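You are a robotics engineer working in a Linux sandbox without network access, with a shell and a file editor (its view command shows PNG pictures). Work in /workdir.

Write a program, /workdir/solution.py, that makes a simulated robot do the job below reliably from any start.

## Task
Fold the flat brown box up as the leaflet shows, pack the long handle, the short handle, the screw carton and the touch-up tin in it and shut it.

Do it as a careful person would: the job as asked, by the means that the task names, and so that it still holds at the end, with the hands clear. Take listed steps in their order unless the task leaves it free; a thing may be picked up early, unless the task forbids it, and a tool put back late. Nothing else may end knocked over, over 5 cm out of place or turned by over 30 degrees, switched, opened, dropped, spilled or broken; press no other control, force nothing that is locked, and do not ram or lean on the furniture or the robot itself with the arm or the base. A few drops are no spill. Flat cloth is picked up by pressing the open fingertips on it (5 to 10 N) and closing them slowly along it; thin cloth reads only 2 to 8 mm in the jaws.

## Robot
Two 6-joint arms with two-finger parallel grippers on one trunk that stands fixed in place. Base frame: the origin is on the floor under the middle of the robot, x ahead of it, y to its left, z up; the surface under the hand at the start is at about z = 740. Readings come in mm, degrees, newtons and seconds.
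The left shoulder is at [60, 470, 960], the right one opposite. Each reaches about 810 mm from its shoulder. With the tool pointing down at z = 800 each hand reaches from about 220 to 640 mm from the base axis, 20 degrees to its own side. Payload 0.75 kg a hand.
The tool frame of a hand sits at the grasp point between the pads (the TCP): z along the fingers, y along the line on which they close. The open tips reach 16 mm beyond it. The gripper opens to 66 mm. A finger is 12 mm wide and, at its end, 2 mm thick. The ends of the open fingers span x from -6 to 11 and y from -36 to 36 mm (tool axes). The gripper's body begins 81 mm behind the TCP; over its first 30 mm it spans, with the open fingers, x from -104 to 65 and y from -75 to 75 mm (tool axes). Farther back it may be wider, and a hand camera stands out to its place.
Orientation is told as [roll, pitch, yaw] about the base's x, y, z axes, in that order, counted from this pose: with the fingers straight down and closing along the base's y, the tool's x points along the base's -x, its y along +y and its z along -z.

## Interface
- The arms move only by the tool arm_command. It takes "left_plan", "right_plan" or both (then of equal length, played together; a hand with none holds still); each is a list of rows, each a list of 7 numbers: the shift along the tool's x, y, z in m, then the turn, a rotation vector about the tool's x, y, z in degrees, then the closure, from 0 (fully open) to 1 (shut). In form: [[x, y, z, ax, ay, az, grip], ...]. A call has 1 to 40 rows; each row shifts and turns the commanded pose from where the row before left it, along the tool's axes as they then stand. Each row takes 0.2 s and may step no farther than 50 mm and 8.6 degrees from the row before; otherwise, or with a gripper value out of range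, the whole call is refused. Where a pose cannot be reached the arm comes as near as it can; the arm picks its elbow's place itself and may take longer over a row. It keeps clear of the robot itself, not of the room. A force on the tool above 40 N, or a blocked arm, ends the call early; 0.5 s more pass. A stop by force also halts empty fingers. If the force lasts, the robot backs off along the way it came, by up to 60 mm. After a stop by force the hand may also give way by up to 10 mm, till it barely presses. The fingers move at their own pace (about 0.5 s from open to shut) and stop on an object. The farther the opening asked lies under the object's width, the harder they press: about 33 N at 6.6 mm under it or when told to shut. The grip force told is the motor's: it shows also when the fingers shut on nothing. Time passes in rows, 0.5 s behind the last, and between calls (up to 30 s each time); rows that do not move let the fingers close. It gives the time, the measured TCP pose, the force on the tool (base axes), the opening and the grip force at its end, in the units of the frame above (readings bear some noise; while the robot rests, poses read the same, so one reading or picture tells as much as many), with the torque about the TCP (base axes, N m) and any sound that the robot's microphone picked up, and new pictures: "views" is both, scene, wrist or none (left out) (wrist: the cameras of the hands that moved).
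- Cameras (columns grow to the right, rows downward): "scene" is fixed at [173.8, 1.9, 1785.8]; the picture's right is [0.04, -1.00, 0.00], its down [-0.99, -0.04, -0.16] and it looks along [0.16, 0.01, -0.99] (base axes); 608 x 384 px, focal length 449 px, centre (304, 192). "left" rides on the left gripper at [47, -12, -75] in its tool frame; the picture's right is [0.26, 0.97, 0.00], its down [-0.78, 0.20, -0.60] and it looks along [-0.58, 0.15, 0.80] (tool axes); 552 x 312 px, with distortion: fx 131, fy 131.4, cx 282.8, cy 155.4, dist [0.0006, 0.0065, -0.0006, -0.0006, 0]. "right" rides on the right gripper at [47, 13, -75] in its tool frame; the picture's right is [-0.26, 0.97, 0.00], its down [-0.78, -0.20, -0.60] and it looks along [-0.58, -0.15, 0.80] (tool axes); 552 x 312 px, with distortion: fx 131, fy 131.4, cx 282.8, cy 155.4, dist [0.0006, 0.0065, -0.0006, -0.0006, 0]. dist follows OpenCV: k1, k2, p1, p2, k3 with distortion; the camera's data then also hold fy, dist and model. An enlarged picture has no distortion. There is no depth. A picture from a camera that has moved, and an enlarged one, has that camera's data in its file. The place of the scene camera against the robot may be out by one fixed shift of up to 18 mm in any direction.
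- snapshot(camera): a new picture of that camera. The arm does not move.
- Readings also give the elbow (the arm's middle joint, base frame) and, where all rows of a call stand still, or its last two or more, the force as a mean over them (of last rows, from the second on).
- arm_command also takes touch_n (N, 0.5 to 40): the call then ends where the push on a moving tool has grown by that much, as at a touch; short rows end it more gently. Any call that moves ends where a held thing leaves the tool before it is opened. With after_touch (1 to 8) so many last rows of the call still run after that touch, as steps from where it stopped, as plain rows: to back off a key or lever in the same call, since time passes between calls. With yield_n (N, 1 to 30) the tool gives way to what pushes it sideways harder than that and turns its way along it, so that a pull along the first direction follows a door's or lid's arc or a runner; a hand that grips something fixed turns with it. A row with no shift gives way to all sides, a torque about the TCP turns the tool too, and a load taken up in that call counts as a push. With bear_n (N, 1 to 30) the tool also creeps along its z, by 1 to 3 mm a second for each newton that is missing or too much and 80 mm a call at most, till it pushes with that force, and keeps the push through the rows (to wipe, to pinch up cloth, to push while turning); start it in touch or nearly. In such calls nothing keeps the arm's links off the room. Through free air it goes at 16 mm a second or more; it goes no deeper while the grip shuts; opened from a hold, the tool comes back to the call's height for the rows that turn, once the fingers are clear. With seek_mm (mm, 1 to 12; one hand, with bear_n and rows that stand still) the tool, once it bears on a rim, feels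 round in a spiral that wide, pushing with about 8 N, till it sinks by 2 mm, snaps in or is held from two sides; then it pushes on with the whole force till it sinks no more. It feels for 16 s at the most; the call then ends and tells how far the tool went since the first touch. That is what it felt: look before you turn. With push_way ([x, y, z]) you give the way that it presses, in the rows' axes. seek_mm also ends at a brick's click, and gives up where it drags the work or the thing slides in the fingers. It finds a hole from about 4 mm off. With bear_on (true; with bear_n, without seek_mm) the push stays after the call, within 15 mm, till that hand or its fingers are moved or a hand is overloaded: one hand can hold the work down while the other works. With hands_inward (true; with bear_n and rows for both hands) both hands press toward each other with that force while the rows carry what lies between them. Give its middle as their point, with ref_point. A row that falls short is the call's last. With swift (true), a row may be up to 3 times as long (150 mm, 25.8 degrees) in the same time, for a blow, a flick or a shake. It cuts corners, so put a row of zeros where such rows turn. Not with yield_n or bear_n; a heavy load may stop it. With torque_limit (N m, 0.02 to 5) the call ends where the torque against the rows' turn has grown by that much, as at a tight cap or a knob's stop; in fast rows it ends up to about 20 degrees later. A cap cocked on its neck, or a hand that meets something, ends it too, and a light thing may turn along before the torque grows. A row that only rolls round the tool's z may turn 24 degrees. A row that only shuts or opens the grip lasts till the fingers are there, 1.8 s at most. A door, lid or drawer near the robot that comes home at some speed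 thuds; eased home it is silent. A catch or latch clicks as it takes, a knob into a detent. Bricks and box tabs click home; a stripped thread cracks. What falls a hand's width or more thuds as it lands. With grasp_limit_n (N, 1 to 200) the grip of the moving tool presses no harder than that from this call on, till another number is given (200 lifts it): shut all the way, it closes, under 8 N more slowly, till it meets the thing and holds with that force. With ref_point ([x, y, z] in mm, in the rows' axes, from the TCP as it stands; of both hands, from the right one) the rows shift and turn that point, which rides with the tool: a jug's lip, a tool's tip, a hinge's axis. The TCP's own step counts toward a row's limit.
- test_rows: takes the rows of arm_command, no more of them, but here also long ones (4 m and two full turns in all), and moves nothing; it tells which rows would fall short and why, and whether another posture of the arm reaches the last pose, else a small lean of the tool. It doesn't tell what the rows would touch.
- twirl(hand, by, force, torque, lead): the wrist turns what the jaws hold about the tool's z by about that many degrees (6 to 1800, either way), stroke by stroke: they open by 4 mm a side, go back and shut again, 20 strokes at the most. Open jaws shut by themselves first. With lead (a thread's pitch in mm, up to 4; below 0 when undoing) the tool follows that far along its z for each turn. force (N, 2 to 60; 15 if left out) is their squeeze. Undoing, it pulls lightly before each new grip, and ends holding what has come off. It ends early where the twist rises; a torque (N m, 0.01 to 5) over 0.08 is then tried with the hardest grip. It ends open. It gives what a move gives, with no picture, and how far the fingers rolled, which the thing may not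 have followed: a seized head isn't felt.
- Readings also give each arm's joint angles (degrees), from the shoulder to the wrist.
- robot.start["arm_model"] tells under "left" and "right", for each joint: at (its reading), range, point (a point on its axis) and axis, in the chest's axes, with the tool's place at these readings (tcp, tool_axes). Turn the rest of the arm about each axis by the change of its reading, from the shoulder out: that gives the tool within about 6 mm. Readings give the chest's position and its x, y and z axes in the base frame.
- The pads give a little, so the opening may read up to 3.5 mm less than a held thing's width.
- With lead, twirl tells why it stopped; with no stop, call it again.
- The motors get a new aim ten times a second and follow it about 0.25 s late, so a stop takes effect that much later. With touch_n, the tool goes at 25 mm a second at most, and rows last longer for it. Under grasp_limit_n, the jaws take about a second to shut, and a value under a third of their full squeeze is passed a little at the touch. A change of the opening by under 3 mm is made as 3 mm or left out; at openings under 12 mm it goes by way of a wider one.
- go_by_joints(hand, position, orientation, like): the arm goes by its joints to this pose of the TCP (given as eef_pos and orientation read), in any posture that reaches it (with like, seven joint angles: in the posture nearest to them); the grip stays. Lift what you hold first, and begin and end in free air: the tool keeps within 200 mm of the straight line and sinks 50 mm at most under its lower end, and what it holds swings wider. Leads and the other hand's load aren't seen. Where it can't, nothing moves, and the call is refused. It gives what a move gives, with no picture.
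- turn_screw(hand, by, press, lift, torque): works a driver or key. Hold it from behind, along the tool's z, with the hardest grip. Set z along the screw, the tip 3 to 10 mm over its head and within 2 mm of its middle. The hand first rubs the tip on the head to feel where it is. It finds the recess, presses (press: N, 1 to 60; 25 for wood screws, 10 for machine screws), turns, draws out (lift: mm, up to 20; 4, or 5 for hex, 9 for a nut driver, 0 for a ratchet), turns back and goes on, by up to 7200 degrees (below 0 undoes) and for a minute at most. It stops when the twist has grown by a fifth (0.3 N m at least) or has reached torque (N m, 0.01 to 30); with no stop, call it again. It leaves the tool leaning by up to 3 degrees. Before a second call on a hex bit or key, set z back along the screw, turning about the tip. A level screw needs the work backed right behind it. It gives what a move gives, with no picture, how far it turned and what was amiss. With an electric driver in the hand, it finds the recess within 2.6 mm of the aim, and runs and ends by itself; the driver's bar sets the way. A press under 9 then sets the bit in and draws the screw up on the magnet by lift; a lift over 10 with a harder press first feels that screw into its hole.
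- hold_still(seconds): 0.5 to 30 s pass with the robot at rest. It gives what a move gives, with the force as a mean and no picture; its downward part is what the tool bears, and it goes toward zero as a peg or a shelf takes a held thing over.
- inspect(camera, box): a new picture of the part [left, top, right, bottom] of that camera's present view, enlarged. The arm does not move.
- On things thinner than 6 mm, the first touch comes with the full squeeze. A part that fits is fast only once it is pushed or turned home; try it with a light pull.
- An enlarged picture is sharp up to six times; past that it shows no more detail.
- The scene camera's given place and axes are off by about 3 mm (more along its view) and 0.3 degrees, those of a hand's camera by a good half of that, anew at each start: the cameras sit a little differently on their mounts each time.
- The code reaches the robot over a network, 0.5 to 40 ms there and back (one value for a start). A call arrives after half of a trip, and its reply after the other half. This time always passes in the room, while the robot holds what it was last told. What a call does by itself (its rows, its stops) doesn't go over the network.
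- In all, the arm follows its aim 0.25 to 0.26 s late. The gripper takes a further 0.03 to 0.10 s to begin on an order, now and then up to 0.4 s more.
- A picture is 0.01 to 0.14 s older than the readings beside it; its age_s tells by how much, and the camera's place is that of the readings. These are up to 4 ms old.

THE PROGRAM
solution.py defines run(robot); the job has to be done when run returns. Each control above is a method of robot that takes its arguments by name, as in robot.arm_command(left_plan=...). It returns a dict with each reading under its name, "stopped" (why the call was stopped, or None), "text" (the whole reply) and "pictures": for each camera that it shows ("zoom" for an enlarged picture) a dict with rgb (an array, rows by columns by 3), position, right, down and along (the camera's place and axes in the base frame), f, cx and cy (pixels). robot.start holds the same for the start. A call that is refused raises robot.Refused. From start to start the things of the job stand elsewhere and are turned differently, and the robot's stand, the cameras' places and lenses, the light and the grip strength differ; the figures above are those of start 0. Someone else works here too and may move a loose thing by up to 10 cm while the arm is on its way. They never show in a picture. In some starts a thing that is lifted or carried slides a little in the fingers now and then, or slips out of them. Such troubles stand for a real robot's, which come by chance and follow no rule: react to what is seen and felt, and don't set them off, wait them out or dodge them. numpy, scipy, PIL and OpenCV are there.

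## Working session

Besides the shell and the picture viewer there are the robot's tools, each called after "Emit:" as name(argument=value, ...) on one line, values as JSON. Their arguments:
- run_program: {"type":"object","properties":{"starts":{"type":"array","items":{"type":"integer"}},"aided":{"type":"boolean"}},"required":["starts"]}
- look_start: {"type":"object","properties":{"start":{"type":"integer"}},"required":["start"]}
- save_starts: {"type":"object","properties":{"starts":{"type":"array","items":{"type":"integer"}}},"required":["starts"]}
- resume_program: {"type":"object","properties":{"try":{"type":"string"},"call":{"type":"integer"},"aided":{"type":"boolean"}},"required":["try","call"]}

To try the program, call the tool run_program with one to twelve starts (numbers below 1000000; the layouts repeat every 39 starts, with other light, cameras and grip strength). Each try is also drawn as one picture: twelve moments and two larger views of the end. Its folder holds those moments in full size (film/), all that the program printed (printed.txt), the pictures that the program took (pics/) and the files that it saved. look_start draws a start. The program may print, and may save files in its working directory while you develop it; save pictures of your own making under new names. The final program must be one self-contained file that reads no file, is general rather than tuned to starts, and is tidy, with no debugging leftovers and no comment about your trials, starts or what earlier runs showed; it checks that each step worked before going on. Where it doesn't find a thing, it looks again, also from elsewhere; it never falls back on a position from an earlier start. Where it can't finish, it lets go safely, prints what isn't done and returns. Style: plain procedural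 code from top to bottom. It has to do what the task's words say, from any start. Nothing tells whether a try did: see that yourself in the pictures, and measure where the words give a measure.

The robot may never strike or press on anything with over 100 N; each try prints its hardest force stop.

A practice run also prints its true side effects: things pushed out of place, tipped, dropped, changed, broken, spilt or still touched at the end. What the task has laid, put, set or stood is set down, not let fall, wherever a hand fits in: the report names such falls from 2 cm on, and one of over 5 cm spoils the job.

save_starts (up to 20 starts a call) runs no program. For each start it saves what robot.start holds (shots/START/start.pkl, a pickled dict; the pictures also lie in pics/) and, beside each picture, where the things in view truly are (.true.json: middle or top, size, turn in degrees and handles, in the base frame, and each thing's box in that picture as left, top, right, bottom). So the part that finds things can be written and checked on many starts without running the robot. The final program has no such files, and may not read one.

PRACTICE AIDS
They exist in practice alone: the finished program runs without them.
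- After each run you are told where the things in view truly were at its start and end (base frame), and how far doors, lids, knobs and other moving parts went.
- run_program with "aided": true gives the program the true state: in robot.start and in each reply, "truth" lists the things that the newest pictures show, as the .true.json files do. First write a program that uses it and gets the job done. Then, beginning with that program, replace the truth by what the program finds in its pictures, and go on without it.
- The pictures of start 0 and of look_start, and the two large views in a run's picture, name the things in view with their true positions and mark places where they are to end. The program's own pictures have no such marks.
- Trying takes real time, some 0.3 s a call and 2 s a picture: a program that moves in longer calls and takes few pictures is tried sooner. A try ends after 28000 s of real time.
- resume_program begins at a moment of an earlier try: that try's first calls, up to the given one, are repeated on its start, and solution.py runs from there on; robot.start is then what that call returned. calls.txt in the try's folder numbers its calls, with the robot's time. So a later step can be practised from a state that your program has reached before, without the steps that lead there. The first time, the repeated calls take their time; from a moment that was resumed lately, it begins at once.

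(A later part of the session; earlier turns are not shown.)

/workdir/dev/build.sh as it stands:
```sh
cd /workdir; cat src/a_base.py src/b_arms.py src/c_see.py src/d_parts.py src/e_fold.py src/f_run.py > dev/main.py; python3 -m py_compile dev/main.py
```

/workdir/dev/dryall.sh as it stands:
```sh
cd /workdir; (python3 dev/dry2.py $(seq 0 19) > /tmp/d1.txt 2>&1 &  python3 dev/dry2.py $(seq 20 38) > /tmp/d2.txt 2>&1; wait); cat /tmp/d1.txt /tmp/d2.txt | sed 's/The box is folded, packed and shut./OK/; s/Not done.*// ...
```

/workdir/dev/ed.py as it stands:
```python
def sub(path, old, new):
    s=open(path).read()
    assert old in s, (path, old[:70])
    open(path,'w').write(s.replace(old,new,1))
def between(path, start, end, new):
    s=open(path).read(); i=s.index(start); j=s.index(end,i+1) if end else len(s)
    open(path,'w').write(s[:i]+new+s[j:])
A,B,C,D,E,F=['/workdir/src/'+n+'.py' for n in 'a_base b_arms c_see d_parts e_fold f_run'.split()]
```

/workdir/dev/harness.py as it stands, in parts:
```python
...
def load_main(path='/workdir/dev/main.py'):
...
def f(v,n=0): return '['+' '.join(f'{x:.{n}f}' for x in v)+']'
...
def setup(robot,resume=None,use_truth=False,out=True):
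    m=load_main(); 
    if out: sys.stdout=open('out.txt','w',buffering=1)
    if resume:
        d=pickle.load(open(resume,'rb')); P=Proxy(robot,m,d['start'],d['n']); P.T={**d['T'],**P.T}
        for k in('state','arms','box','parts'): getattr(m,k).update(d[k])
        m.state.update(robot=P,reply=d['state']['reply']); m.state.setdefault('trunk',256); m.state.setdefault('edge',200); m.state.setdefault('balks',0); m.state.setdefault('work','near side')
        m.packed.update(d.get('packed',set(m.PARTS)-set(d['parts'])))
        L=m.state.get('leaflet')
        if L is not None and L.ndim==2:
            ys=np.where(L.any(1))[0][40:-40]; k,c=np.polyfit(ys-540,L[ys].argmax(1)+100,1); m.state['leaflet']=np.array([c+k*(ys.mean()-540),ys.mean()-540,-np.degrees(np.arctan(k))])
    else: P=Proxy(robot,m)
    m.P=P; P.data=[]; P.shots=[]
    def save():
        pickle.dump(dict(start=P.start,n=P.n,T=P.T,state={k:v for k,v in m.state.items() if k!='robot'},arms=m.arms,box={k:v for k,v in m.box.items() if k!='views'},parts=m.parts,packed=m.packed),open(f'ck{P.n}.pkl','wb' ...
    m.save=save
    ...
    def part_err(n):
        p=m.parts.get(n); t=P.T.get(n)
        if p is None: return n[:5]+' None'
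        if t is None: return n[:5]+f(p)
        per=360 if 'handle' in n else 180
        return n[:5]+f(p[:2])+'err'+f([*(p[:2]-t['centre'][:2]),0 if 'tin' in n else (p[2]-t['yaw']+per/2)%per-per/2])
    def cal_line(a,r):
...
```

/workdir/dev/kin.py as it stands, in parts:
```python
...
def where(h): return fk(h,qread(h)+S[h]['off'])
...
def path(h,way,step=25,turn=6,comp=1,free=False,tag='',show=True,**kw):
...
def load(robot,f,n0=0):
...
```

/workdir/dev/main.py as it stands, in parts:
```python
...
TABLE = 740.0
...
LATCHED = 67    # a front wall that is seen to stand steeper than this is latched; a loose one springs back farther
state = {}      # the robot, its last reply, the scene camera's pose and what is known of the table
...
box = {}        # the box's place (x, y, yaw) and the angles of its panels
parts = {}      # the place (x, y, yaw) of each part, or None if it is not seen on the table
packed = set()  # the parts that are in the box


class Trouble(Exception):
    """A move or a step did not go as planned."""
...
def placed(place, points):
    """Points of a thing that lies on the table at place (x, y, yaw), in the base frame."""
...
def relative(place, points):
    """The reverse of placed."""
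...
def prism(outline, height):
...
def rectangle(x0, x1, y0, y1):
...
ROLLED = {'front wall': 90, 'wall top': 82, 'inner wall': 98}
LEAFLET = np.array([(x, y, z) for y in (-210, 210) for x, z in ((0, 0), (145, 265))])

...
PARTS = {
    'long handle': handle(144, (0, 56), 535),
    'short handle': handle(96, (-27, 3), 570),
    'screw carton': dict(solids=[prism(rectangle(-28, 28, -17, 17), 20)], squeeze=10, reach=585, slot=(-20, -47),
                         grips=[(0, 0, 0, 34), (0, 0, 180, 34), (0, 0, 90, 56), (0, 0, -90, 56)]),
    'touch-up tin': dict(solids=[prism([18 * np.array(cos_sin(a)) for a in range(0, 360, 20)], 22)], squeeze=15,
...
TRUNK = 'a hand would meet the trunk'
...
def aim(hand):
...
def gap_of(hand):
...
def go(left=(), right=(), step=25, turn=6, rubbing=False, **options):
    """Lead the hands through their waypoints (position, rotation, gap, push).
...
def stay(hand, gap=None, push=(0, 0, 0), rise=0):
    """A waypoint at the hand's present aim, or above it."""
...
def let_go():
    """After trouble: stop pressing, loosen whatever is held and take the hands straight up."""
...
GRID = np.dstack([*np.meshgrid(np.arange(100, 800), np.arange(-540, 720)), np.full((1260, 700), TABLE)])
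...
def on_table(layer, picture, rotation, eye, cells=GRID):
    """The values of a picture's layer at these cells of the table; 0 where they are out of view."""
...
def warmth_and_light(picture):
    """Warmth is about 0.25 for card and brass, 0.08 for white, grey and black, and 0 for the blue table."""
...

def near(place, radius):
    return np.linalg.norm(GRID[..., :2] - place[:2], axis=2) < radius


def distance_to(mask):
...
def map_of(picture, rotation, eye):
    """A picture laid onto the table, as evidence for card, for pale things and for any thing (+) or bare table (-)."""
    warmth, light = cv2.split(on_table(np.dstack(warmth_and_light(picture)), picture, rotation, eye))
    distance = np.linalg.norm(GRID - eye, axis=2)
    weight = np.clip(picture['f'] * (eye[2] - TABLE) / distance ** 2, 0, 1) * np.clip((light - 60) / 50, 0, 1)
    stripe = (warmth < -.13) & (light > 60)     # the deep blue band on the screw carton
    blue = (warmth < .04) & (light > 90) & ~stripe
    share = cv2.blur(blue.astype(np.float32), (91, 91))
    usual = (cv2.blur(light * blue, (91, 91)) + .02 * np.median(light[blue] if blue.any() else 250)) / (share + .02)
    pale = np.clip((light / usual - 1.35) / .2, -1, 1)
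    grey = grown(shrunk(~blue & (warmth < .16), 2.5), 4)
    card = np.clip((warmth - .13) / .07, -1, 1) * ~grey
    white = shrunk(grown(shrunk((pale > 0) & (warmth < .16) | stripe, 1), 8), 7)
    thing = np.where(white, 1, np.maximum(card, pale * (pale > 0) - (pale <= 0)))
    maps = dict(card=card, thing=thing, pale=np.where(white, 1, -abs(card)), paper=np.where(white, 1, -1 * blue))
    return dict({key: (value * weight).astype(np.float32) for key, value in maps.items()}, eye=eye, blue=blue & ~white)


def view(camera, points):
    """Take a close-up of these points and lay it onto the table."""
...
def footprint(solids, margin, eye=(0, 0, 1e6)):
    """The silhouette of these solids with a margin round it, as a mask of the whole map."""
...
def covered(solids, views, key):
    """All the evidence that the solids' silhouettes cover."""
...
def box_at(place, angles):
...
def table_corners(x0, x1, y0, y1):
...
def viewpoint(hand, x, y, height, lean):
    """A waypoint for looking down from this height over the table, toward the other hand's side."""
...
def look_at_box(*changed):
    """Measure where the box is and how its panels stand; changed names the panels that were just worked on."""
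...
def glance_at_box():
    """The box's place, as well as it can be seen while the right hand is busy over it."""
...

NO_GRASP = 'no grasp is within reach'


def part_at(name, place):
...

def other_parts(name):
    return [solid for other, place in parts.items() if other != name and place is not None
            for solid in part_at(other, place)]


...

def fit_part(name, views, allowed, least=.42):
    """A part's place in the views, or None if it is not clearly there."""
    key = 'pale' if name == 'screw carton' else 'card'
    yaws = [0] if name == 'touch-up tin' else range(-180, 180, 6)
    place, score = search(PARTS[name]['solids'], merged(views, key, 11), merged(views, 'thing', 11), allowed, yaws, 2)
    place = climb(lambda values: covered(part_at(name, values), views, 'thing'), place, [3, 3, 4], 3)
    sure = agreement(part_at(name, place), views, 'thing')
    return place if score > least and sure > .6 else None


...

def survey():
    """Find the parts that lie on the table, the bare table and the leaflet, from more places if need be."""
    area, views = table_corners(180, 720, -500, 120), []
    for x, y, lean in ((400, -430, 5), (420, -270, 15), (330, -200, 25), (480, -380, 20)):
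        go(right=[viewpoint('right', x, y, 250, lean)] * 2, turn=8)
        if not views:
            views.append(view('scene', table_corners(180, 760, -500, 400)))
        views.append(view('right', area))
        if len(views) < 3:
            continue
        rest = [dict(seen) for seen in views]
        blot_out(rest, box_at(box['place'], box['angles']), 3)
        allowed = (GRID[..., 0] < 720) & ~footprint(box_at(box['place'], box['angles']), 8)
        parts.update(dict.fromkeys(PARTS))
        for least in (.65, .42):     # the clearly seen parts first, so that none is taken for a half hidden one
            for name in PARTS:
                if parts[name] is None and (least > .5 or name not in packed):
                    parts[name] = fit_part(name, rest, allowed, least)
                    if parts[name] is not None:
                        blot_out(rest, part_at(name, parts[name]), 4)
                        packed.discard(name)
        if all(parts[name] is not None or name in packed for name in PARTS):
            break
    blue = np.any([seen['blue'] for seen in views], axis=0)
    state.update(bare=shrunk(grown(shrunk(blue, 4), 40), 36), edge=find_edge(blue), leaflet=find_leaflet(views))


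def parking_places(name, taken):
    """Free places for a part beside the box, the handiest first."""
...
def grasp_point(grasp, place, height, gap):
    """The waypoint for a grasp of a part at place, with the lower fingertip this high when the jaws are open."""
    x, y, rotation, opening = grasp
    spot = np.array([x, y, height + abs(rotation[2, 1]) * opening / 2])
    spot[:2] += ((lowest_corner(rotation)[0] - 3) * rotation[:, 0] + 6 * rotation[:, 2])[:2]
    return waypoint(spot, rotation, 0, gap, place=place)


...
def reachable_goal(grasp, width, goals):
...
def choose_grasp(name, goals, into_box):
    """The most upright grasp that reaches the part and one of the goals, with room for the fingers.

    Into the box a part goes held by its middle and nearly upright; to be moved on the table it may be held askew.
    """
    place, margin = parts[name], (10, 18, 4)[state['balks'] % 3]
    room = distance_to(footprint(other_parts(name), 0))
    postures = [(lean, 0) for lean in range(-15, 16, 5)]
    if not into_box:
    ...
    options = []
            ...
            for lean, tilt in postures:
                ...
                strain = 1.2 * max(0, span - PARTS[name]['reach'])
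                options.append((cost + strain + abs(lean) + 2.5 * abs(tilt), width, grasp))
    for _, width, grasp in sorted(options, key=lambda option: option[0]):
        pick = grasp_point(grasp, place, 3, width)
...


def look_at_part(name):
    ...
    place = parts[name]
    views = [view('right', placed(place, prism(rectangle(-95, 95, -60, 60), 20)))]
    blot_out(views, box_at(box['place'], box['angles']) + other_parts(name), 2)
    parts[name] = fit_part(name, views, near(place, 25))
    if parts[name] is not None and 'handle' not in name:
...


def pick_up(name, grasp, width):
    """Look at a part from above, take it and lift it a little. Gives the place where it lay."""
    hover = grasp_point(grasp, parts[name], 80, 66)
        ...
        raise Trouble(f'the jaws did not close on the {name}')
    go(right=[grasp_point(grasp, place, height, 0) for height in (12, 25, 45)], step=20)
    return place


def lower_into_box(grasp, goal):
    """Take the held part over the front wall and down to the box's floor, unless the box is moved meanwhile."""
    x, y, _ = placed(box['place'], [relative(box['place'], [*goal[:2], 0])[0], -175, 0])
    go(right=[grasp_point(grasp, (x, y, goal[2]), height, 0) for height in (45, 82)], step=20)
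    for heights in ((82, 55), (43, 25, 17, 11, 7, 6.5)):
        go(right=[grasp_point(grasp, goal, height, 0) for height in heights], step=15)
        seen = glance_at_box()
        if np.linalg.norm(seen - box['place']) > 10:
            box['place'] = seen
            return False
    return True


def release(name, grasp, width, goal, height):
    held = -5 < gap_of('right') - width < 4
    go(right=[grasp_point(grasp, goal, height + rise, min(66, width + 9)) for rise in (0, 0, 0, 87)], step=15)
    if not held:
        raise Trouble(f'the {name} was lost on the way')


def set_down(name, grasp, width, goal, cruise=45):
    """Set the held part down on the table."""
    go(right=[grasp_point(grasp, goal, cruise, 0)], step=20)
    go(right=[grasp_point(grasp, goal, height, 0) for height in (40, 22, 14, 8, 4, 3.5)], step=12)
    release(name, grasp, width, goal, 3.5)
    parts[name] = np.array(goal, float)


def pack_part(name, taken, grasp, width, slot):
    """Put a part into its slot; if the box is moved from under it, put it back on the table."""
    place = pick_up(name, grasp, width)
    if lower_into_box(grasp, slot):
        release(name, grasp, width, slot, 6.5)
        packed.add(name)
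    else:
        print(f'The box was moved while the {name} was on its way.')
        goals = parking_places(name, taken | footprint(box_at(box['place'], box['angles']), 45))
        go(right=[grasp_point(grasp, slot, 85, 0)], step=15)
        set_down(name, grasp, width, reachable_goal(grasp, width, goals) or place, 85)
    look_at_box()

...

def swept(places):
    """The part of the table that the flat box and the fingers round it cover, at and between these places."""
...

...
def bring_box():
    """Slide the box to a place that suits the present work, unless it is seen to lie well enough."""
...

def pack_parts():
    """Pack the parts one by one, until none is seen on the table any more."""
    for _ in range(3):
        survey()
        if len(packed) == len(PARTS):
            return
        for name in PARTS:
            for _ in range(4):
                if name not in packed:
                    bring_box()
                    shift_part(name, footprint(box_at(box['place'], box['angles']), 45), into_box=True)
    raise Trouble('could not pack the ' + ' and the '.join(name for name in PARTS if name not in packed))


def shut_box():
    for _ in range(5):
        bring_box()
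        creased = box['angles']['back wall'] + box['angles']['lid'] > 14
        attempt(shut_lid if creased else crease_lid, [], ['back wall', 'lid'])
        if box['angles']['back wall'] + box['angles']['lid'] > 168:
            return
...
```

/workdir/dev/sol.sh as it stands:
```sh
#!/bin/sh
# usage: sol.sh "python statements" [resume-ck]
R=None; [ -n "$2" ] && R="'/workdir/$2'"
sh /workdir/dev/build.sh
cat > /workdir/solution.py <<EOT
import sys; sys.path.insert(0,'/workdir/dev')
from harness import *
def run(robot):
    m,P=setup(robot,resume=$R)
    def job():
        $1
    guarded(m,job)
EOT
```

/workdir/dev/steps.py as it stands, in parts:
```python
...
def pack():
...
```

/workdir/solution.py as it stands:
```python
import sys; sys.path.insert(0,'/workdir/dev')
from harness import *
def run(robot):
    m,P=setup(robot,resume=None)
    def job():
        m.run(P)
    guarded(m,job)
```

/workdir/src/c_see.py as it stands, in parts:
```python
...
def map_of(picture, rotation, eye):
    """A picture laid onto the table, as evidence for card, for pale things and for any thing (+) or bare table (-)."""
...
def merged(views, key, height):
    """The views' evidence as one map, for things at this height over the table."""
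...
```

View /tmp/a.png

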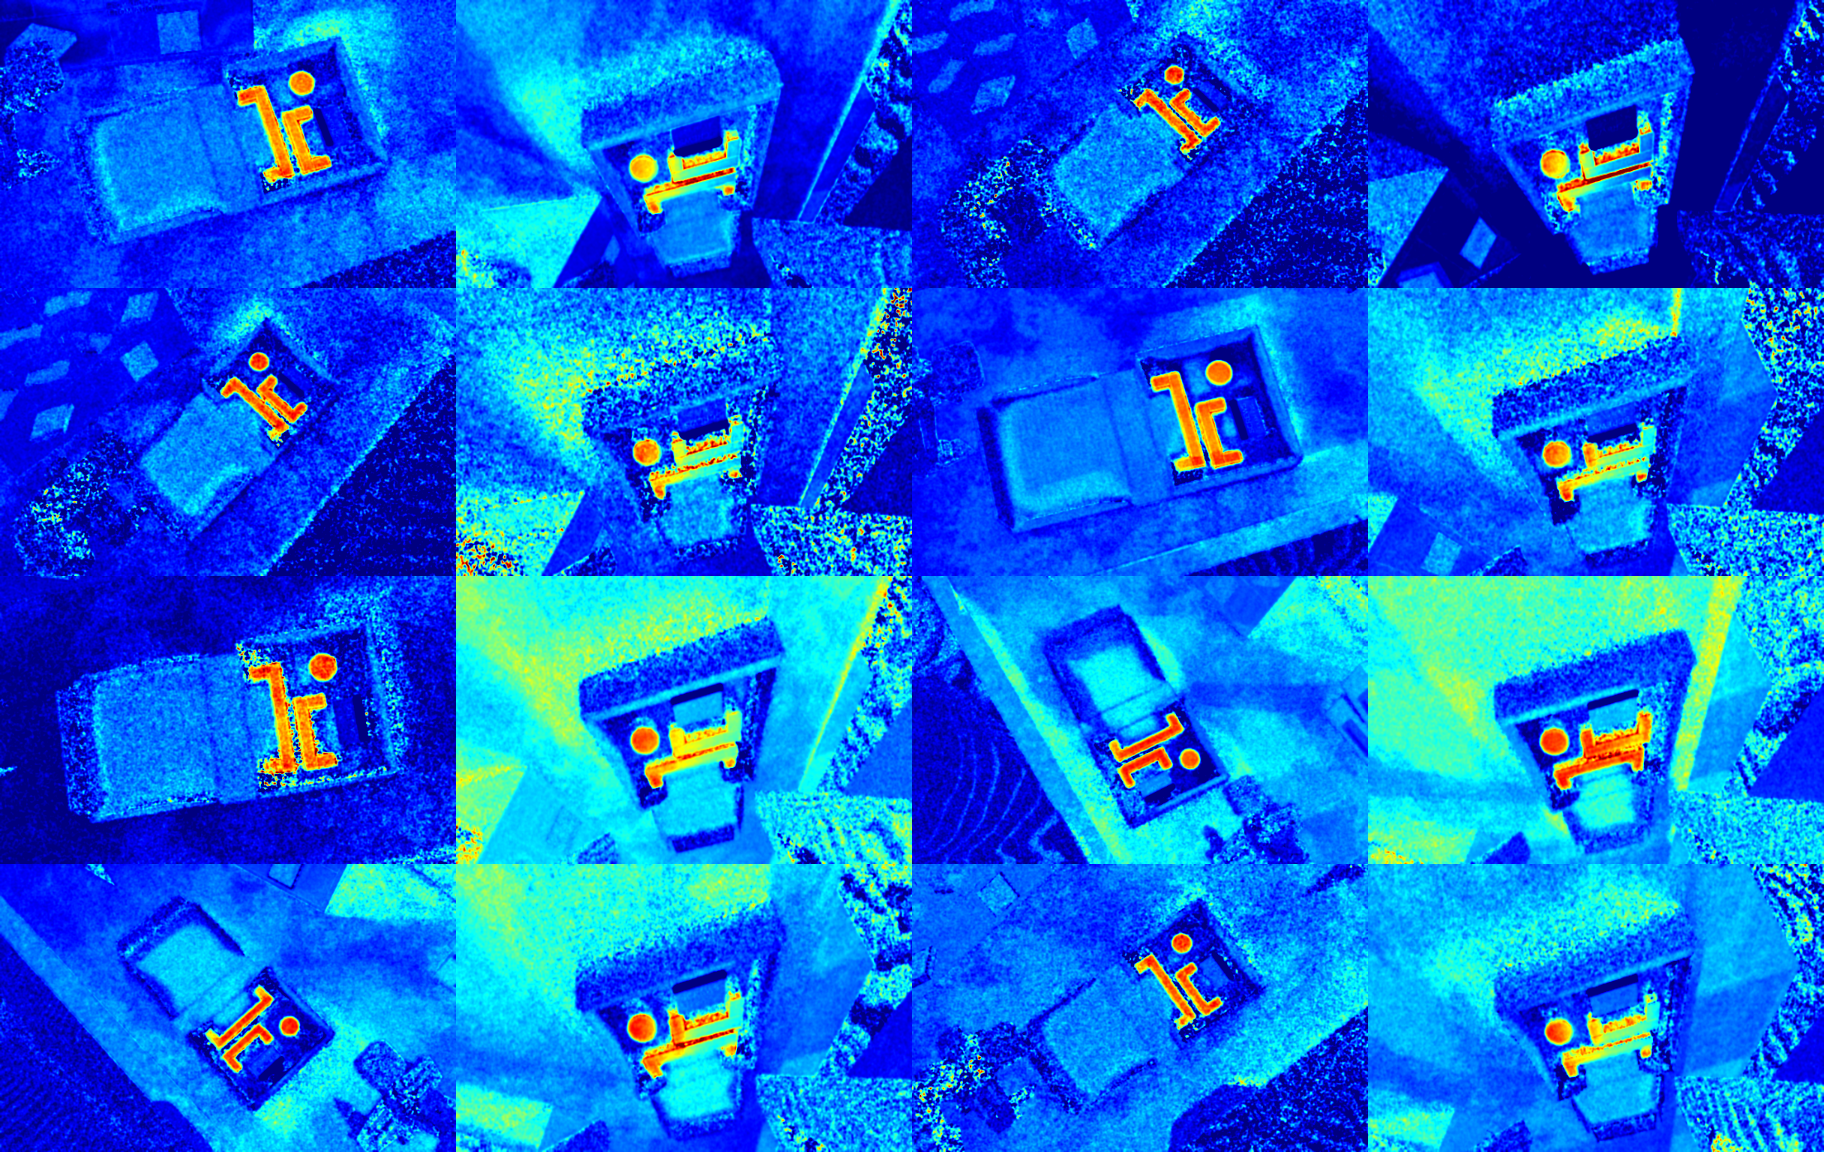

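```bash
cd /workdir; grep -n -B4 -A1 'passed its limit' runs/091_start183/out.txt | cut -c1-190 | head -12; cat > /tmp/e.py <<'EOF'
from ed import *
sub(A,"""parts = {}      # the place (x, y, yaw) of each part, or None if it is not seen on the table
packed = set()  # the parts that are in the box
""","""parts = {}      # the place (x, y, yaw) of each part that is still to be packed, or None if it is not seen
packed = {}     # the place (u, v, turn) of each part that was let go in the box, or None if it is not seen there
""")
sub(A,"LEAFLET = ","MOUTH = np.array([(u, v, 50) for u, v in rectangle(-98, 98, -84, 86)])\nLEAFLET = ")
sub(C,'''def near(place, radius):''','''def yellowness(picture):
    """About 0.035 more for brass than for card."""
    red, green, blue = cv2.split(cv2.GaussianBlur(picture['rgb'].astype(np.float32), (0, 0), 1))
    return (green - (red + blue) / 2) / (red + green + blue + 15)


def near(place, radius):''')
sub(C,'''    """A picture laid onto the table, as evidence for card, for pale things and for any thing (+) or bare table (-)."""
    warmth, light = cv2.split(on_table(np.dstack(warmth_and_light(picture)), picture, rotation, eye))
''','''    """A picture laid onto the table, as maps of the evidence for (+) or against (-) each kind of surface.

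    Card, pale, paper and any thing are told from the bare table; brass and colourless things are told from card.
    """
    layers = np.dstack([*warmth_and_light(picture), yellowness(picture)])
    warmth, light, yellow = cv2.split(on_table(layers, picture, rotation, eye))
''')
sub(C,'''    maps = dict(card=card, thing=thing, pale=np.where(white, 1, -abs(card)), paper=np.where(white, 1, -1 * blue))
''','''    warm = card * weight > .1
    brass = np.clip((cv2.blur(yellow, (3, 3)) - (np.percentile(yellow[warm], 45) if warm.any() else 0)) / .008 - 2, -1, 1)
    maps = dict(card=card, thing=thing, pale=np.where(white, 1, -abs(card)), paper=np.where(white, 1, -1 * blue),
                brass=brass, colourless=np.clip((.16 - warmth) / .04, -1, 1))
''')
between(D,"def other_parts","def fit_part",'''def out_of_box(spot):
    """A place (u, v, turn) in the box as a place (x, y, yaw) on the table."""
    return np.r_[placed(box['place'], [*spot[:2], 0])[:2], box['place'][2] + spot[2]]


def in_tray(place):
    u, v, _ = relative(box['place'], [*place[:2], 0])
    return box['angles']['front wall'] > LATCHED and abs(u) < 102 and abs(v) < 95


def other_parts(name):
    places = dict(parts, **{other: out_of_box(spot) for other, spot in packed.items() if spot is not None})
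    return [solid for other, place in places.items() if other != name and place is not None
            for solid in part_at(other, place)]


def blot_out(views, solids, margin):
    """Let the views say nothing where these solids are."""
    for seen in views:
        hidden = footprint(solids, margin, seen['eye'])
        for key in ('card', 'thing', 'pale'):
            seen[key] = np.where(hidden, np.minimum(seen[key], 0), seen[key])


def tray_mouth():
    return [placed(box['place'], MOUTH)] if box['angles']['front wall'] > LATCHED else []


def without_box(views):
    """The views with the box taken out, so that parts show alike on the table and in the tray."""
    views = [dict(seen) for seen in views]
    blot_out(views, box_at(box['place'], box['angles']), 3)
    for seen in views:
        inside, brass, colourless = footprint(tray_mouth(), 0, seen['eye']), seen['brass'], seen['colourless']
        for key, evidence in (('card', brass), ('pale', colourless), ('thing', np.maximum(brass, colourless))):
            seen[key] = np.where(inside, evidence, seen[key])
    return views


''')
between(D,"def survey","    blue = np.any",'''def find_parts(views):
    """Check that the packed parts are in their places, and find the others on the table or in the tray."""
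    rest = without_box(views)
    for name, spot in packed.items():
        if spot is not None and covered(part_at(name, out_of_box(spot)), rest, 'thing') < 0:
            packed[name] = None
    parts.update(dict.fromkeys(PARTS))
    blot_out(rest, other_parts(None), 5)
    allowed = (GRID[..., 0] < 720) & ~footprint(box_at(box['place'], box['angles']), 8) | footprint(tray_mouth(), 0)
    for least in (.65, .42):     # the clearly seen parts first, so that none is taken for a half hidden one
        for name in PARTS:
            if parts[name] is None and packed.get(name) is None:
                parts[name] = fit_part(name, rest, allowed, least)
                if parts[name] is not None:
                    blot_out(rest, part_at(name, parts[name]), 4)
                    packed.pop(name, None)
    return all(parts[name] is not None or packed.get(name) is not None for name in PARTS)


def survey():
    """Find the parts, the bare table and the leaflet, from more places if need be."""
    area, views = table_corners(180, 720, -500, 120), []
    for x, y, lean in ((400, -430, 5), (420, -270, 15), (380, -160, 20), (480, -380, 20)):
        go(right=[viewpoint('right', x, y, 250, lean)] * 2, turn=8)
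        if not views:
            views.append(view('scene', table_corners(180, 760, -500, 400)))
        views.append(view('right', area))
        if len(views) > 2 and find_parts(views):
            break
''')
sub(D,'''with the lower fingertip this high when the jaws are open."""
    x, y, rotation, opening = grasp
    spot = np.array([x, y, height + abs(rotation[2, 1]) * opening / 2])''','''with the lower fingertip this high when the jaws are open."""
    x, y, rotation, opening = grasp
    spot = np.array([x, y, height + 3 * in_tray(place) + abs(rotation[2, 1]) * opening / 2])''')
sub(D,'''    room = distance_to(footprint(other_parts(name), 0))
''','''    walls = [solid for solid in box_at(box['place'], box['angles']) if solid[:, 2].max() > TABLE + 20]
    room = np.minimum(distance_to(footprint(other_parts(name), 0)), distance_to(footprint(walls, 0)) - 12)
''')
sub(D,'''                options.append((cost + strain + abs(lean) + 2.5 * abs(tilt), width, grasp))
''','''                if room[rows, columns].min() > -4 and not (into_box and strain > 30):
                    options.append((cost + strain + abs(lean) + 2.5 * abs(tilt), width, grasp))
''')
sub(D,'''    views = [view('right', placed(place, prism(rectangle(-95, 95, -60, 60), 20)))]
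    blot_out(views, box_at(box['place'], box['angles']) + other_parts(name), 2)
''','''    views = without_box([view('right', placed(place, prism(rectangle(-95, 95, -60, 60), 20)))])
    blot_out(views, other_parts(name), 2)
''')
sub(D,'take it and lift it a little. Gives','take it and lift it clear. Gives')
sub(D,'''for height in (12, 25, 45)], step=20)''','''for height in (12, 25, 79 if in_tray(place) else 45)], step=20)''')
between(D,"def lower_into_box","def swept",'''def lower_into_box(grasp, goal):
    """Take the held part over the front wall and down to the box's floor, unless the box is moved meanwhile."""
    if not in_tray(aim('right')[0]):
        x, y, _ = placed(box['place'], [relative(box['place'], [*goal[:2], 0])[0], -175, 0])
        go(right=[grasp_point(grasp, (x, y, goal[2]), height, 0) for height in (45, 82)], step=20)
    for heights in ((79, 52), DESCENT):
        go(right=[grasp_point(grasp, goal, height, 0) for height in heights], step=15)
        seen = glance_at_box()
        if np.linalg.norm(seen - box['place']) > 10:
            box['place'] = seen
            return False
    return True


def release(name, grasp, width, goal):
    held = -5 < gap_of('right') - width < 4
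    go(right=[grasp_point(grasp, goal, 3.5 + rise, min(66, width + 9)) for rise in (0, 0, 0, 87)], step=15)
    if not held:
        raise Trouble(f'the {name} was lost on the way')


def set_down(name, grasp, width, goal):
    """Carry the held part at its present height to a place on the table and set it down."""
    cruise = aim('right')[0][2] - grasp_point(grasp, goal, 0, 0)[0][2]
    go(right=[grasp_point(grasp, goal, cruise, 0)], step=20)
    go(right=[grasp_point(grasp, goal, height, 0) for height in DESCENT], step=12)
    release(name, grasp, width, goal)
    parts[name] = np.array(goal, float)


def pack_part(name, taken, grasp, width, slot):
    """Put a part into its slot; if the box is moved from under it, put it back on the table."""
    place = pick_up(name, grasp, width)
    if lower_into_box(grasp, slot):
        release(name, grasp, width, slot)
        packed[name] = (*PARTS[name]['slot'], slot[2] - box['place'][2])
    else:
        print(f'The box was moved while the {name} was on its way.')
        goals = parking_places(name, taken | footprint(box_at(box['place'], box['angles']), 45))
        go(right=[grasp_point(grasp, slot, 82, 0)], step=15)
        set_down(name, grasp, width, reachable_goal(grasp, width, goals) or place)
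    look_at_box()


def shift_part(name, taken, into_box=False):
    """Move a part into its slot if that is wanted and within reach, else to a place that is not taken."""
    try:
        if parts[name] is None:
            raise Trouble(f'the {name} was not found')
        plan = into_box and choose_grasp(name, [out_of_box((*PARTS[name]['slot'], turn)) for turn in (0, 180)], True)
        if plan:
            pack_part(name, taken, *plan)
        elif plan := choose_grasp(name, parking_places(name, taken), False):
            pick_up(name, *plan[:2])
            set_down(name, *plan)
        else:
            raise Trouble(NO_GRASP)
    except Trouble as trouble:
        print(f'Moving the {name}: {trouble}')
        state['balks'] += str(trouble) in (TRUNK, NO_GRASP)
        if in_tray(aim('right')[0]):
            packed[name] = None     # it has fallen in; if the survey finds it, it is taken up again
        let_go()
        look_at_box()
        survey()


''')
sub(D,"NO_GRASP = 'no grasp is within reach'\n","NO_GRASP = 'no grasp is within reach'\nDESCENT = (40, 22, 14, 8, 4, 3.5)   # the fingertips' heights in setting a part down\n")
between(F,"def pack_parts","def shut_box",'''def pack_parts():
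    """Pack the parts one by one, until each has been set down in the box and is seen there."""
    survey()
    for _ in range(3):
        if len(packed) < len(PARTS):
            for name in PARTS:
                for _ in range(4):
                    if name not in packed:
                        bring_box()
                        shift_part(name, footprint(box_at(box['place'], box['angles']), 45), into_box=True)
            survey()
    missing = [name for name, place in parts.items() if name not in packed and (place is None or not in_tray(place))]
    if missing:
        raise Trouble('could not pack the ' + ' and the '.join(missing))
    for name in PARTS:
        if packed.get(name) is None:
            print(f'The {name} went into the box, but is not seen in its proper place.')


''')
EOF
PYTHONPATH=dev python3 /tmp/e.py; sed -i "s/m.packed.update(d.get('packed',set(m.PARTS)-set(d\['parts'\])))/m.packed.update(d['packed'] if isinstance(d['packed'],dict) else {n:(*m.PARTS[n]['slot'],180*(n=='long handle')) for n in d['packed']})/" dev/harness.py; grep -n "packed" dev/harness.py | cut -c1-220; sh dev/build.sh; awk 'length>120{print FILENAME": "FNR}' dev/main.py; cat dev/surre.py | head -40
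```

```text
269-# 338 look_at_part 1s long [613 -177]err[-1 -1 -1]
270-339 pick_up  l[-4 333 243]e[2 3 5]F[-2 0 -0]g66 R[216 -130 17]e[-0 1 -1]F[3 2 3]g38 
271-340 pick_up  l[-4 333 243]e[2 3 5]F[-2 0 -0]g66 R[215 -129 16]e[-1 2 -3]F[6 3 2]g16/20 
272-341 pick_up  l[-4 333 243]e[2 3 5]F[-2 1 -0]g66 R[206 -133 27]e[-10 -3 -34]F[10 6 -14]g16/21 
273:#! 342 lower_into_box  l[-4 334 243]e[2 3 5]F[0 -1 -0]g66 R[198 -135 19]e[204 52 -79]F[-15 -8 -2]g16/21  stopped in row 3 (right hand): the force on the tool passed its limit at 40 N (th
274:#! Moving the long handle: stopped in row 3 (right hand): the force on the tool passed its limit at 40 N (the readings are from after the stop); the commanded pose is now the measured on
275-343 let_go  l[-4 333 243]e[0 -0 -0]F[0 -0 -0]g66 R[198 -136 18]e[0 -0 -1]F[-15 -9 -1]g16/20 
55:        m.packed.update(d['packed'] if isinstance(d['packed'],dict) else {n:(*m.PARTS[n]['slot'],180*(n=='long handle')) for n in d['packed']})
62:        pickle.dump(dict(start=P.start,n=P.n,T=P.T,state={k:v for k,v in m.state.items() if k!='robot'},arms=m.arms,box={k:v for k,v in m.box.items() if k!='views'},parts=m.parts,packed=m.packed),open(f'ck{P.n}.pkl','
106:    wrap('survey',lambda a,r:' '.join(part_err(n) for n in m.parts if n not in m.packed)+f" edge{m.state.get('edge')}",True); wrap('look_at_part',lambda a,r:part_err(a[0]))
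dev/main.py: 467
"replay surveys: scores of the true parts, and of the best false place"
import sys,glob,time,cv2; sys.path.insert(0,'/workdir/dev')
from harness import *
m=load_main(); out=[]
se,ag=m.search,m.agreement
def s2(*a): r=se(*a); m.sc=r[1]; m.pl=r[0]; return r
def a2(*a): r=ag(*a); m.su=r; return r
m.search,m.agreement=s2,a2
for run in sorted(glob.glob(sys.argv[1])):
    try: D=pickle.load(open(run+'/data.pkl','rb'))
    except Exception as e: continue
    for d in [d for d in D if d['kind']=='survey'][:int(sys.argv[2])]:
        views=[m.map_of(*s) for s in d['shots']]; b=m.box_at(d['before']['place'],d['before']['angles'])
        m.blot_out(views,b,3); allowed=(m.GRID[...,0]<720)&~m.footprint(b,8); t=''
        for n in d['parts']:
            p=m.fit_part(n,views,allowed); T=d['T'][n]; t+=f" {n[:5]} {m.sc:.2f}/{m.su:.2f} e{np.linalg.norm(m.pl[:2]-T['centre'][:2]):.0f}"
            m.blot_out(views,m.part_at(n,p if p is not None else m.pl),4)
            m.fit_part(n,views,allowed); t+=f"({m.sc:.2f}/{m.su:.2f})"
        print(run[-11:],d['n'],len(views),t,flush=True)
```

```bash
cd /workdir; cat > /tmp/e.py <<'EOF'
from ed import *
sub(D,"(380, -160, 20)","(330, -200, 25)")
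sub(C,'''    warm = card * weight > .1
    brass = np.clip((cv2.blur(yellow, (3, 3)) - (np.percentile(yellow[warm], 45) if warm.any() else 0)) / .008 - 2, -1, 1)
''','''    warm = card * weight > .1
    yellow = cv2.blur(yellow, (3, 3)) - (np.percentile(yellow[warm], 45) if warm.any() else 0)
''')
sub(C,"brass=brass, colourless","brass=np.clip((yellow - .016) / .008, -1, 1), colourless")
EOF
PYTHONPATH=dev python3 /tmp/e.py; sh dev/build.sh; cat > dev/trayre.py <<'EOF'
"replay last surveys: find the packed parts as if they had fallen in"
import sys,glob,time,cv2; sys.path.insert(0,'/workdir/dev')
from harness import *
m=load_main()
se,ag=m.search,m.agreement; log=[]
def s2(*a): r=se(*a); m.sc=r[1]; return r
def a2(*a): r=ag(*a); m.su=r; return r
m.search,m.agreement=s2,a2
ims=[]
for run in sorted(glob.glob(sys.argv[1])):
    D=pickle.load(open(run+'/data.pkl','rb'))
    d=[d for d in D if d['kind']=='survey'][-1]
    views=[m.map_of(*s) for s in d['shots']]; m.box.update(d['before']); t=''
    true={n:np.r_[d['T'][n]['centre'][:2],d['T'][n]['yaw']] for n in m.PARTS}
    slots={n:(*m.PARTS[n]['slot'],180*round((true[n][2]-m.box['place'][2])/180)) for n in m.PARTS}
    rest=m.without_box(views)
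    mm=m.merged(rest,'thing',11); c=(m.box['place'][:2]-m.CORNER).astype(int); ims.append(mm[c[1]-130:c[1]+130,c[0]-130:c[0]+130])
    for k,n in enumerate(m.PARTS):
        sol=m.part_at(n,m.out_of_box(slots[n])); cov=m.covered(sol,rest,'thing')/m.covered(sol,[dict(v,thing=abs(v['thing'])) for v in rest],'thing')
        m.packed.clear(); m.packed.update({o:slots[o] for o in m.PARTS if o!=n})
        m.find_parts(views); p=m.parts[n]
        t+=f" {n[:5]} cov{cov:.2f} {m.sc:.2f}/{m.su:.2f} "+('None' if p is None else f(p[:2]-true[n][:2]))
    print(run[-8:],len(views),t,flush=True)
cv2.imwrite('/tmp/a.png',(np.vstack([np.hstack(ims[i:i+4]) for i in range(0,len(ims)-3,4)])*127+128).astype(np.uint8))
EOF
python3 dev/trayre.py 'runs/092*'
```

```text
start155 3  long  cov0.65 0.58/0.84 [-3 -1] short cov0.81 0.56/0.80 [-4 -1] screw cov0.74 0.64/0.86 [-5 -0] touch cov0.40 0.57/0.73 [-4 -0]
start167 3  long  cov0.75 0.38/0.76 None short cov0.75 0.29/0.05 None screw cov0.81 0.50/0.80 [-4 4] touch cov0.45 0.67/0.70 [-3 1]
start184 3  long  cov0.51 0.44/0.84 [-5 -2] short cov0.77 0.52/0.84 [-4 -3] screw cov0.89 0.58/0.92 [-5 -0] touch cov0.46 0.68/0.73 [-4 -2]
start200 3  long  cov0.63 0.58/0.88 [5 4] short cov0.85 0.57/0.85 [5 4] screw cov0.80 0.63/0.86 [4 5] touch cov0.48 0.66/0.78 [6 5]
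start201 3  long  cov0.84 0.57/0.85 [4 2] short cov0.78 0.50/0.82 [4 2] screw cov0.99 0.73/0.97 [4 4] touch cov0.54 0.79/0.80 [4 4]
start202 3  long  cov0.99 0.48/0.96 [6 8] short cov0.98 0.34/0.60 None screw cov0.88 0.40/0.86 None touch cov0.74 0.85/0.84 [8 12]
start203 3  long  cov0.84 0.46/0.83 [-0 -0] short cov0.83 0.26/0.67 None screw cov0.84 0.50/0.83 [-3 1] touch cov0.51 0.71/0.75 [-2 2]
start204 3  long  cov0.51 0.32/0.79 None short cov0.56 0.37/0.81 None screw cov0.87 0.56/0.85 [-1 2] touch cov0.20 0.45/0.70 [-2 3]
```

View /tmp/a.png

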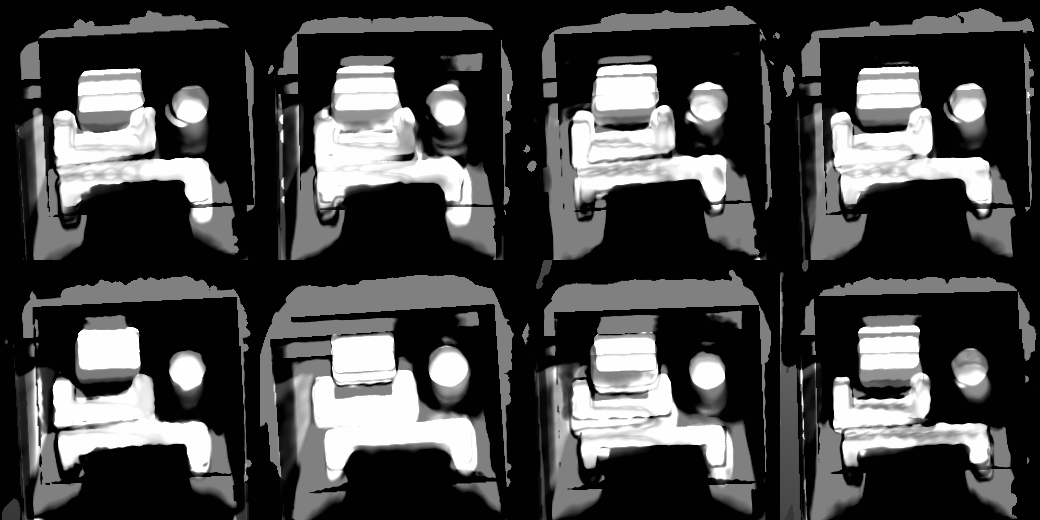

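```bash
cd /workdir; cat > /tmp/e.py <<'EOF'
from ed import *
between(D,"def survey","    blue = np.any",'''def survey():
    """Find the parts, the bare table and the leaflet, from more places if need be."""
    views = []
    if tray_mouth():
        go(right=[viewpoint('right', *box['place'][:2], 170, 0)] * 2, turn=8)
        views.append(view('right', placed(box['place'], MOUTH * [1.2, 1.2, 1])))
    for number, (x, y, lean) in enumerate(((400, -430, 5), (420, -270, 15), (330, -200, 25), (480, -380, 20))):
        go(right=[viewpoint('right', x, y, 250, lean)] * 2, turn=8)
        if number == 0:
            views.append(view('scene', table_corners(180, 760, -500, 400)))
        views.append(view('right', table_corners(180, 720, -500, 120)))
        if number > 0 and find_parts(views):
            break
''')
EOF
PYTHONPATH=dev python3 /tmp/e.py; cat >> dev/harness.py <<'EOF'
def drops(m,P,vs=None):
    "practice only: let go of each part once on its way over the tray"
    rng=np.random.default_rng(int(abs(P.start['left_eef_pos'][0])*10)); lower=m.lower_into_box; pack=m.pack_part; todo=dict(vs or {})
    if vs is None: todo={n:rng.uniform(-90,m.PARTS[n]['slot'][1]) for n in m.PARTS}
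    def pack2(name,*a): m.cur=name; return pack(name,*a)
    def lower2(grasp,goal):
        if m.cur not in todo: return lower(grasp,goal)
        v=todo.pop(m.cur); u=m.relative(m.box['place'],[*goal[:2],0])[0]
        at=lambda v:(*m.placed(m.box['place'],[u,v,0])[:2],goal[2])
        m.go(right=[m.grasp_point(grasp,at(-175),h,0) for h in (45,82)]+[m.grasp_point(grasp,at(v),79,0)],step=20)
        m.go(right=[m.stay('right',66)]*2,rubbing=True)
        raise m.Trouble(f'TEST DROP at v={v:.0f}')
    m.pack_part=pack2; m.lower_into_box=lower2
EOF
python3 - <<'EOF'
s=open('/workdir/dev/harness.py').read()
s=s.replace("""(p[2]-t['yaw']+per/2)%per-per/2])""","""(p[2]-t['yaw']+per/2)%per-per/2])+f"z{t['centre'][2]:.0f}" """)
s=s.replace("""for n in m.parts if n not in m.packed)+""","""for n in m.parts if m.packed.get(n) is None)+""")
open('/workdir/dev/harness.py','w').write(s)
EOF
sh dev/sol.sh "drops(m,P,{'long handle':-31,'short handle':-60,'screw carton':-62,'touch-up tin':-55}); m.pack_parts(); m.shut_box()" runs/092_start200/ck339.pkl
```

```text
(no output)
```

Emit:
resume_program(try="092_start200", call=339, aided=true)

```text
start 200: the program ran to its end; ended at 1239 s after 216 calls; force stops 0; side effects: screw carton was dropped, not set down; touch up was dropped, not set down; screw carton was let fall 7 cm into its place; touch-up tin was let fall 6 cm into its place; picture: runs/093_start200/film.png
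truly, at the start (base frame, mm): flat brown box middle [387.0, 150.0, 741.0], turned -11.0 degrees; long handle middle [363.0, -80.0, 748.0], turned 174.0 degrees; flat brown box inside top [388.0, 152.0, 743.0], turned -11.0 degrees; short handle middle [400.0, -178.0, 748.0], turned -88.0 degrees; screw carton middle [573.0, -2.0, 750.0], turned -25.0 degrees; touch-up tin middle [546.0, -143.0, 751.0], turned 180.0 degrees; flat brown box back wall middle [409.0, 264.0, 741.0], turned to -0.0 degrees (shut 90.0, open 0.0); flat brown box left side middle [264.0, 174.0, 741.0], turned to 0.0 degrees (shut 90.0, open 0.0); flat brown box left back ear middle [285.0, 287.0, 741.0], turned to 0.0 degrees (shut 90.0, open 0.0); flat brown box inner wall middle [356.0, -17.0, 741.0], turned to 0.0 degrees (shut 90.0, open 0.0); flat brown box right side middle [511.0, 127.0, 741.0], turned to 0.0 degrees (shut 90.0, open 0.0); flat brown box front wall middle [366.0, 37.0, 741.0], turned to -0.0 degrees (shut 90.0, open 0.0); flat brown box wall top middle [361.0, 10.0, 741.0], turned to -0.0 degrees (shut 90.0, open 0.0); flat brown box right back ear middle [532.0, 241.0, 741.0], turned to 0.0 degrees (shut 90.0, open 0.0); flat brown box lid middle [429.0, 373.0, 741.0], turned to 0.0 degrees (shut 90.0, open 0.0); flat brown box left front ear middle [242.0, 58.0, 741.0], turned to -0.0 degrees (shut 90.0, open 0.0)
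truly, at the end (base frame, mm): flat brown box middle [396.0, -64.0, 741.0], turned -3.0 degrees; long handle middle [398.0, -11.0, 751.0], turned 176.0 degrees; flat brown box inside top [396.0, -63.0, 743.0], turned -3.0 degrees; short handle middle [367.0, -61.0, 751.0], turned -4.0 degrees; touch-up tin middle [449.0, -92.0, 754.0], turned 117.0 degrees; flat brown box wall top middle [392.0, -153.0, 790.0], turned to 82.0 degrees (shut 90.0, open 0.0); flat brown box front wall middle [392.0, -156.0, 766.0], turned to 89.5 degrees (shut 90.0, open 0.0); flat brown box lid flap middle [393.0, -145.0, 769.0], turned to 87.5 degrees (shut 90.0, open 0.0); flat brown box inner wall middle [392.0, -149.0, 767.0], turned to 97.1 degrees (shut 90.0, open 0.0); flat brown box right front ear middle [465.0, -156.0, 766.0], turned to 89.6 degrees (shut 90.0, open 0.0); flat brown box lid middle [397.0, -58.0, 789.0], turned to 92.3 degrees (shut 90.0, open 0.0); flat brown box right lid wing middle [491.0, -65.0, 770.0], turned to 98.0 degrees (shut 90.0, open 0.0); flat brown box right side middle [498.0, -69.0, 766.0], turned to 89.6 degrees (shut 90.0, open 0.0); flat brown box left lid wing middle [301.0, -57.0, 770.0], turned to 93.6 degrees (shut 90.0, open 0.0); flat brown box left side middle [296.0, -60.0, 766.0], turned to 91.5 degrees (shut 90.0, open 0.0); flat brown box back wall middle [401.0, 28.0, 766.0], turned to 88.0 degrees (shut 90.0, open 0.0)
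truly, parts that move: flat brown box back wall turns from 90 (shut) to 0 (open) degrees: -0 at the start, -0 to 90.7 on the way, 88 at the end; flat brown box left side turns from 90 (shut) to 0 (open) degrees: 0 at the start, 0 to 146.8 on the way, 91.5 at the end; flat brown box left back ear turns from 90 (shut) to 0 (open) degrees: 0 at the start, -23.9 to 172 on the way, 96.4 at the end; flat brown box inner wall turns from 90 (shut) to 0 (open) degrees: 0 at the start, 0 to 110.9 on the way, 97.1 at the end; flat brown box right side turns from 90 (shut) to 0 (open) degrees: 0 at the start, 0 to 146.1 on the way, 89.6 at the end; flat brown box front wall turns from 90 (shut) to 0 (open) degrees: -0 at the start, -0 to 90.6 on the way, 89.5 at the end; flat brown box wall top turns from 90 (shut) to 0 (open) degrees: -0 at the start, -0 to 85.6 on the way, 82 at the end; flat brown box right back ear turns from 90 (shut) to 0 (open) degrees: 0 at the start, -22 to 172 on the way, 94.6 at the end
```

```bash
cd /workdir; grep '^#' runs/093_start200/out.txt | grep -v glance | cut -c1-200
```

```text
# 346 survey 5s long [408 -270]err[7 6 1]z748 short[288 -254]err[6 6 1]z748 screw[410 -218]err[6 8 1]z750 touch[516 -222]err[6 8 0]z751 edge230
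# 350 look_at_part 2s long [408 -270]err[8 6 1]z748
#! Moving the long handle: TEST DROP at v=-31
# 364 look_at_box 1s [400.2 -54.2 -2.1] err[1.2 3.8 -0.1] nS92/93 fS89/91 F89/92 T85/79 I94/98 P67/68 nfe90/88 ffe90/85 nbe97/93 fbe96/95 nW95/94 fW98/100 sure 0.98
# 371 survey 6s long [399 -88]err[5 6 1]z751 short[287 -254]err[5 6 0]z748 screw[410 -218]err[6 8 1]z750 touch[516 -223]err[6 7 0]z751 edge230
# 375 look_at_part 1s long [398 -87]err[4 6 1]z751
# 389 look_at_box 2s [400.0 -54.5 -2.1] err[1.0 3.8 -0.0] T85/79 sure 0.98
# 393 look_at_part 2s short[288 -256]err[6 4 0]z748
#! Moving the short handle: TEST DROP at v=-60
# 407 look_at_box 2s [400.0 -54.5 -2.1] err[1.0 3.8 -0.0] T85/79 sure 0.99
# 414 survey 6s short[368 -113]err[5 5 2]z751 screw[410 -218]err[6 8 1]z750 touch[515 -222]err[5 8 0]z751 edge230
# 418 look_at_part 2s short[368 -113]err[5 5 2]z751
# 432 look_at_box 2s [400.8 -56.0 -1.5] err[1.4 3.9 -0.0] T85/78 sure 0.99
# 436 look_at_part 2s screw[410 -218]err[6 7 1]z750
#! Moving the screw carton: TEST DROP at v=-62
# 451 look_at_box 2s [400.5 -56.0 -1.6] err[1.1 3.9 -0.1] T85/78 sure 0.99
# 458 survey 4s screw[378 -116]err[4 7 1]z753 touch[516 -223]err[6 7 0]z751 edge230
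# 462 look_at_part 2s screw[378 -117]err[4 6 2]z753
# 476 look_at_box 1s [400.2 -56.2 -1.6] err[1.1 3.7 -0.1] T85/77 sure 0.99
# 480 look_at_part 0s touch[518 -222]err[8 8 0]z751
#! Moving the touch-up tin: TEST DROP at v=-55
# 494 look_at_box 2s [400.2 -56.0 -1.6] err[1.1 4.0 -0.1] T85/77 sure 0.99
# 501 survey 2s touch[456 -114]err[6 6 0]z754 edge230
# 505 look_at_part 0s touch[455 -110]err[5 10 0]z754
# 519 look_at_box 2s [400.2 -56.2 -1.6] err[1.0 3.7 -0.2] T85/75 sure 0.99
# 526 survey 2s  edge230
# 537 look_at_box 2s [400.0 -58.2 -2.1] err[1.0 6.2 -0.2] T84/75 B2/23 L-1/0 sure 0.99
# 555 look_at_box 2s [400.0 -60.8 -2.2] err[3.1 51.0 -2.9] T82/75 B88/87 L92/92 P88/88 fW98/90 sure 1.00
```

```bash
cd /workdir; cat > /tmp/e.py <<'EOF'
from ed import *
between(D,"def lower_into_box","        seen = glance_at_box()",'''def lower_into_box(grasp, goal):
    """Take the held part over the front wall and then low along to its slot, unless the box is moved meanwhile."""
    u, v, _ = relative(box['place'], [*goal[:2], 0])
    outside, inside = (out_of_box((u, at, goal[2] - box['place'][2])) for at in (-175, min(v, -42)))
    if not in_tray(aim('right')[0]):
        go(right=[grasp_point(grasp, outside, height, 0) for height in (45, 82)], step=20)
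    for leg in ([(inside, 79), (inside, 51)], [(inside, 40)] + [(goal, height) for height in DESCENT]):
        go(right=[grasp_point(grasp, place, height, 0) for place, height in leg], step=15)
''')
sub(D,"go(right=[grasp_point(grasp, slot, 82, 0)], step=15)","go(right=[stay('right', rise=TABLE + 97 - aim('right')[0][2])], step=15)")
EOF
PYTHONPATH=dev python3 /tmp/e.py; sed -i "s/rng.uniform(-90,m.PARTS\[n\]\['slot'\]\[1\])/rng.uniform(-100,-42)/" dev/harness.py; sh dev/sol.sh "drops(m,P); m.run(P)"; sh dev/dryall.sh | tail -3
```

```text
    release(name, grasp, width, goal)
    ~~~~~~~^^^^^^^^^^^^^^^^^^^^^^^^^^
TypeError: dry.<locals>.release() missing 1 required positional argument: 'h'
```

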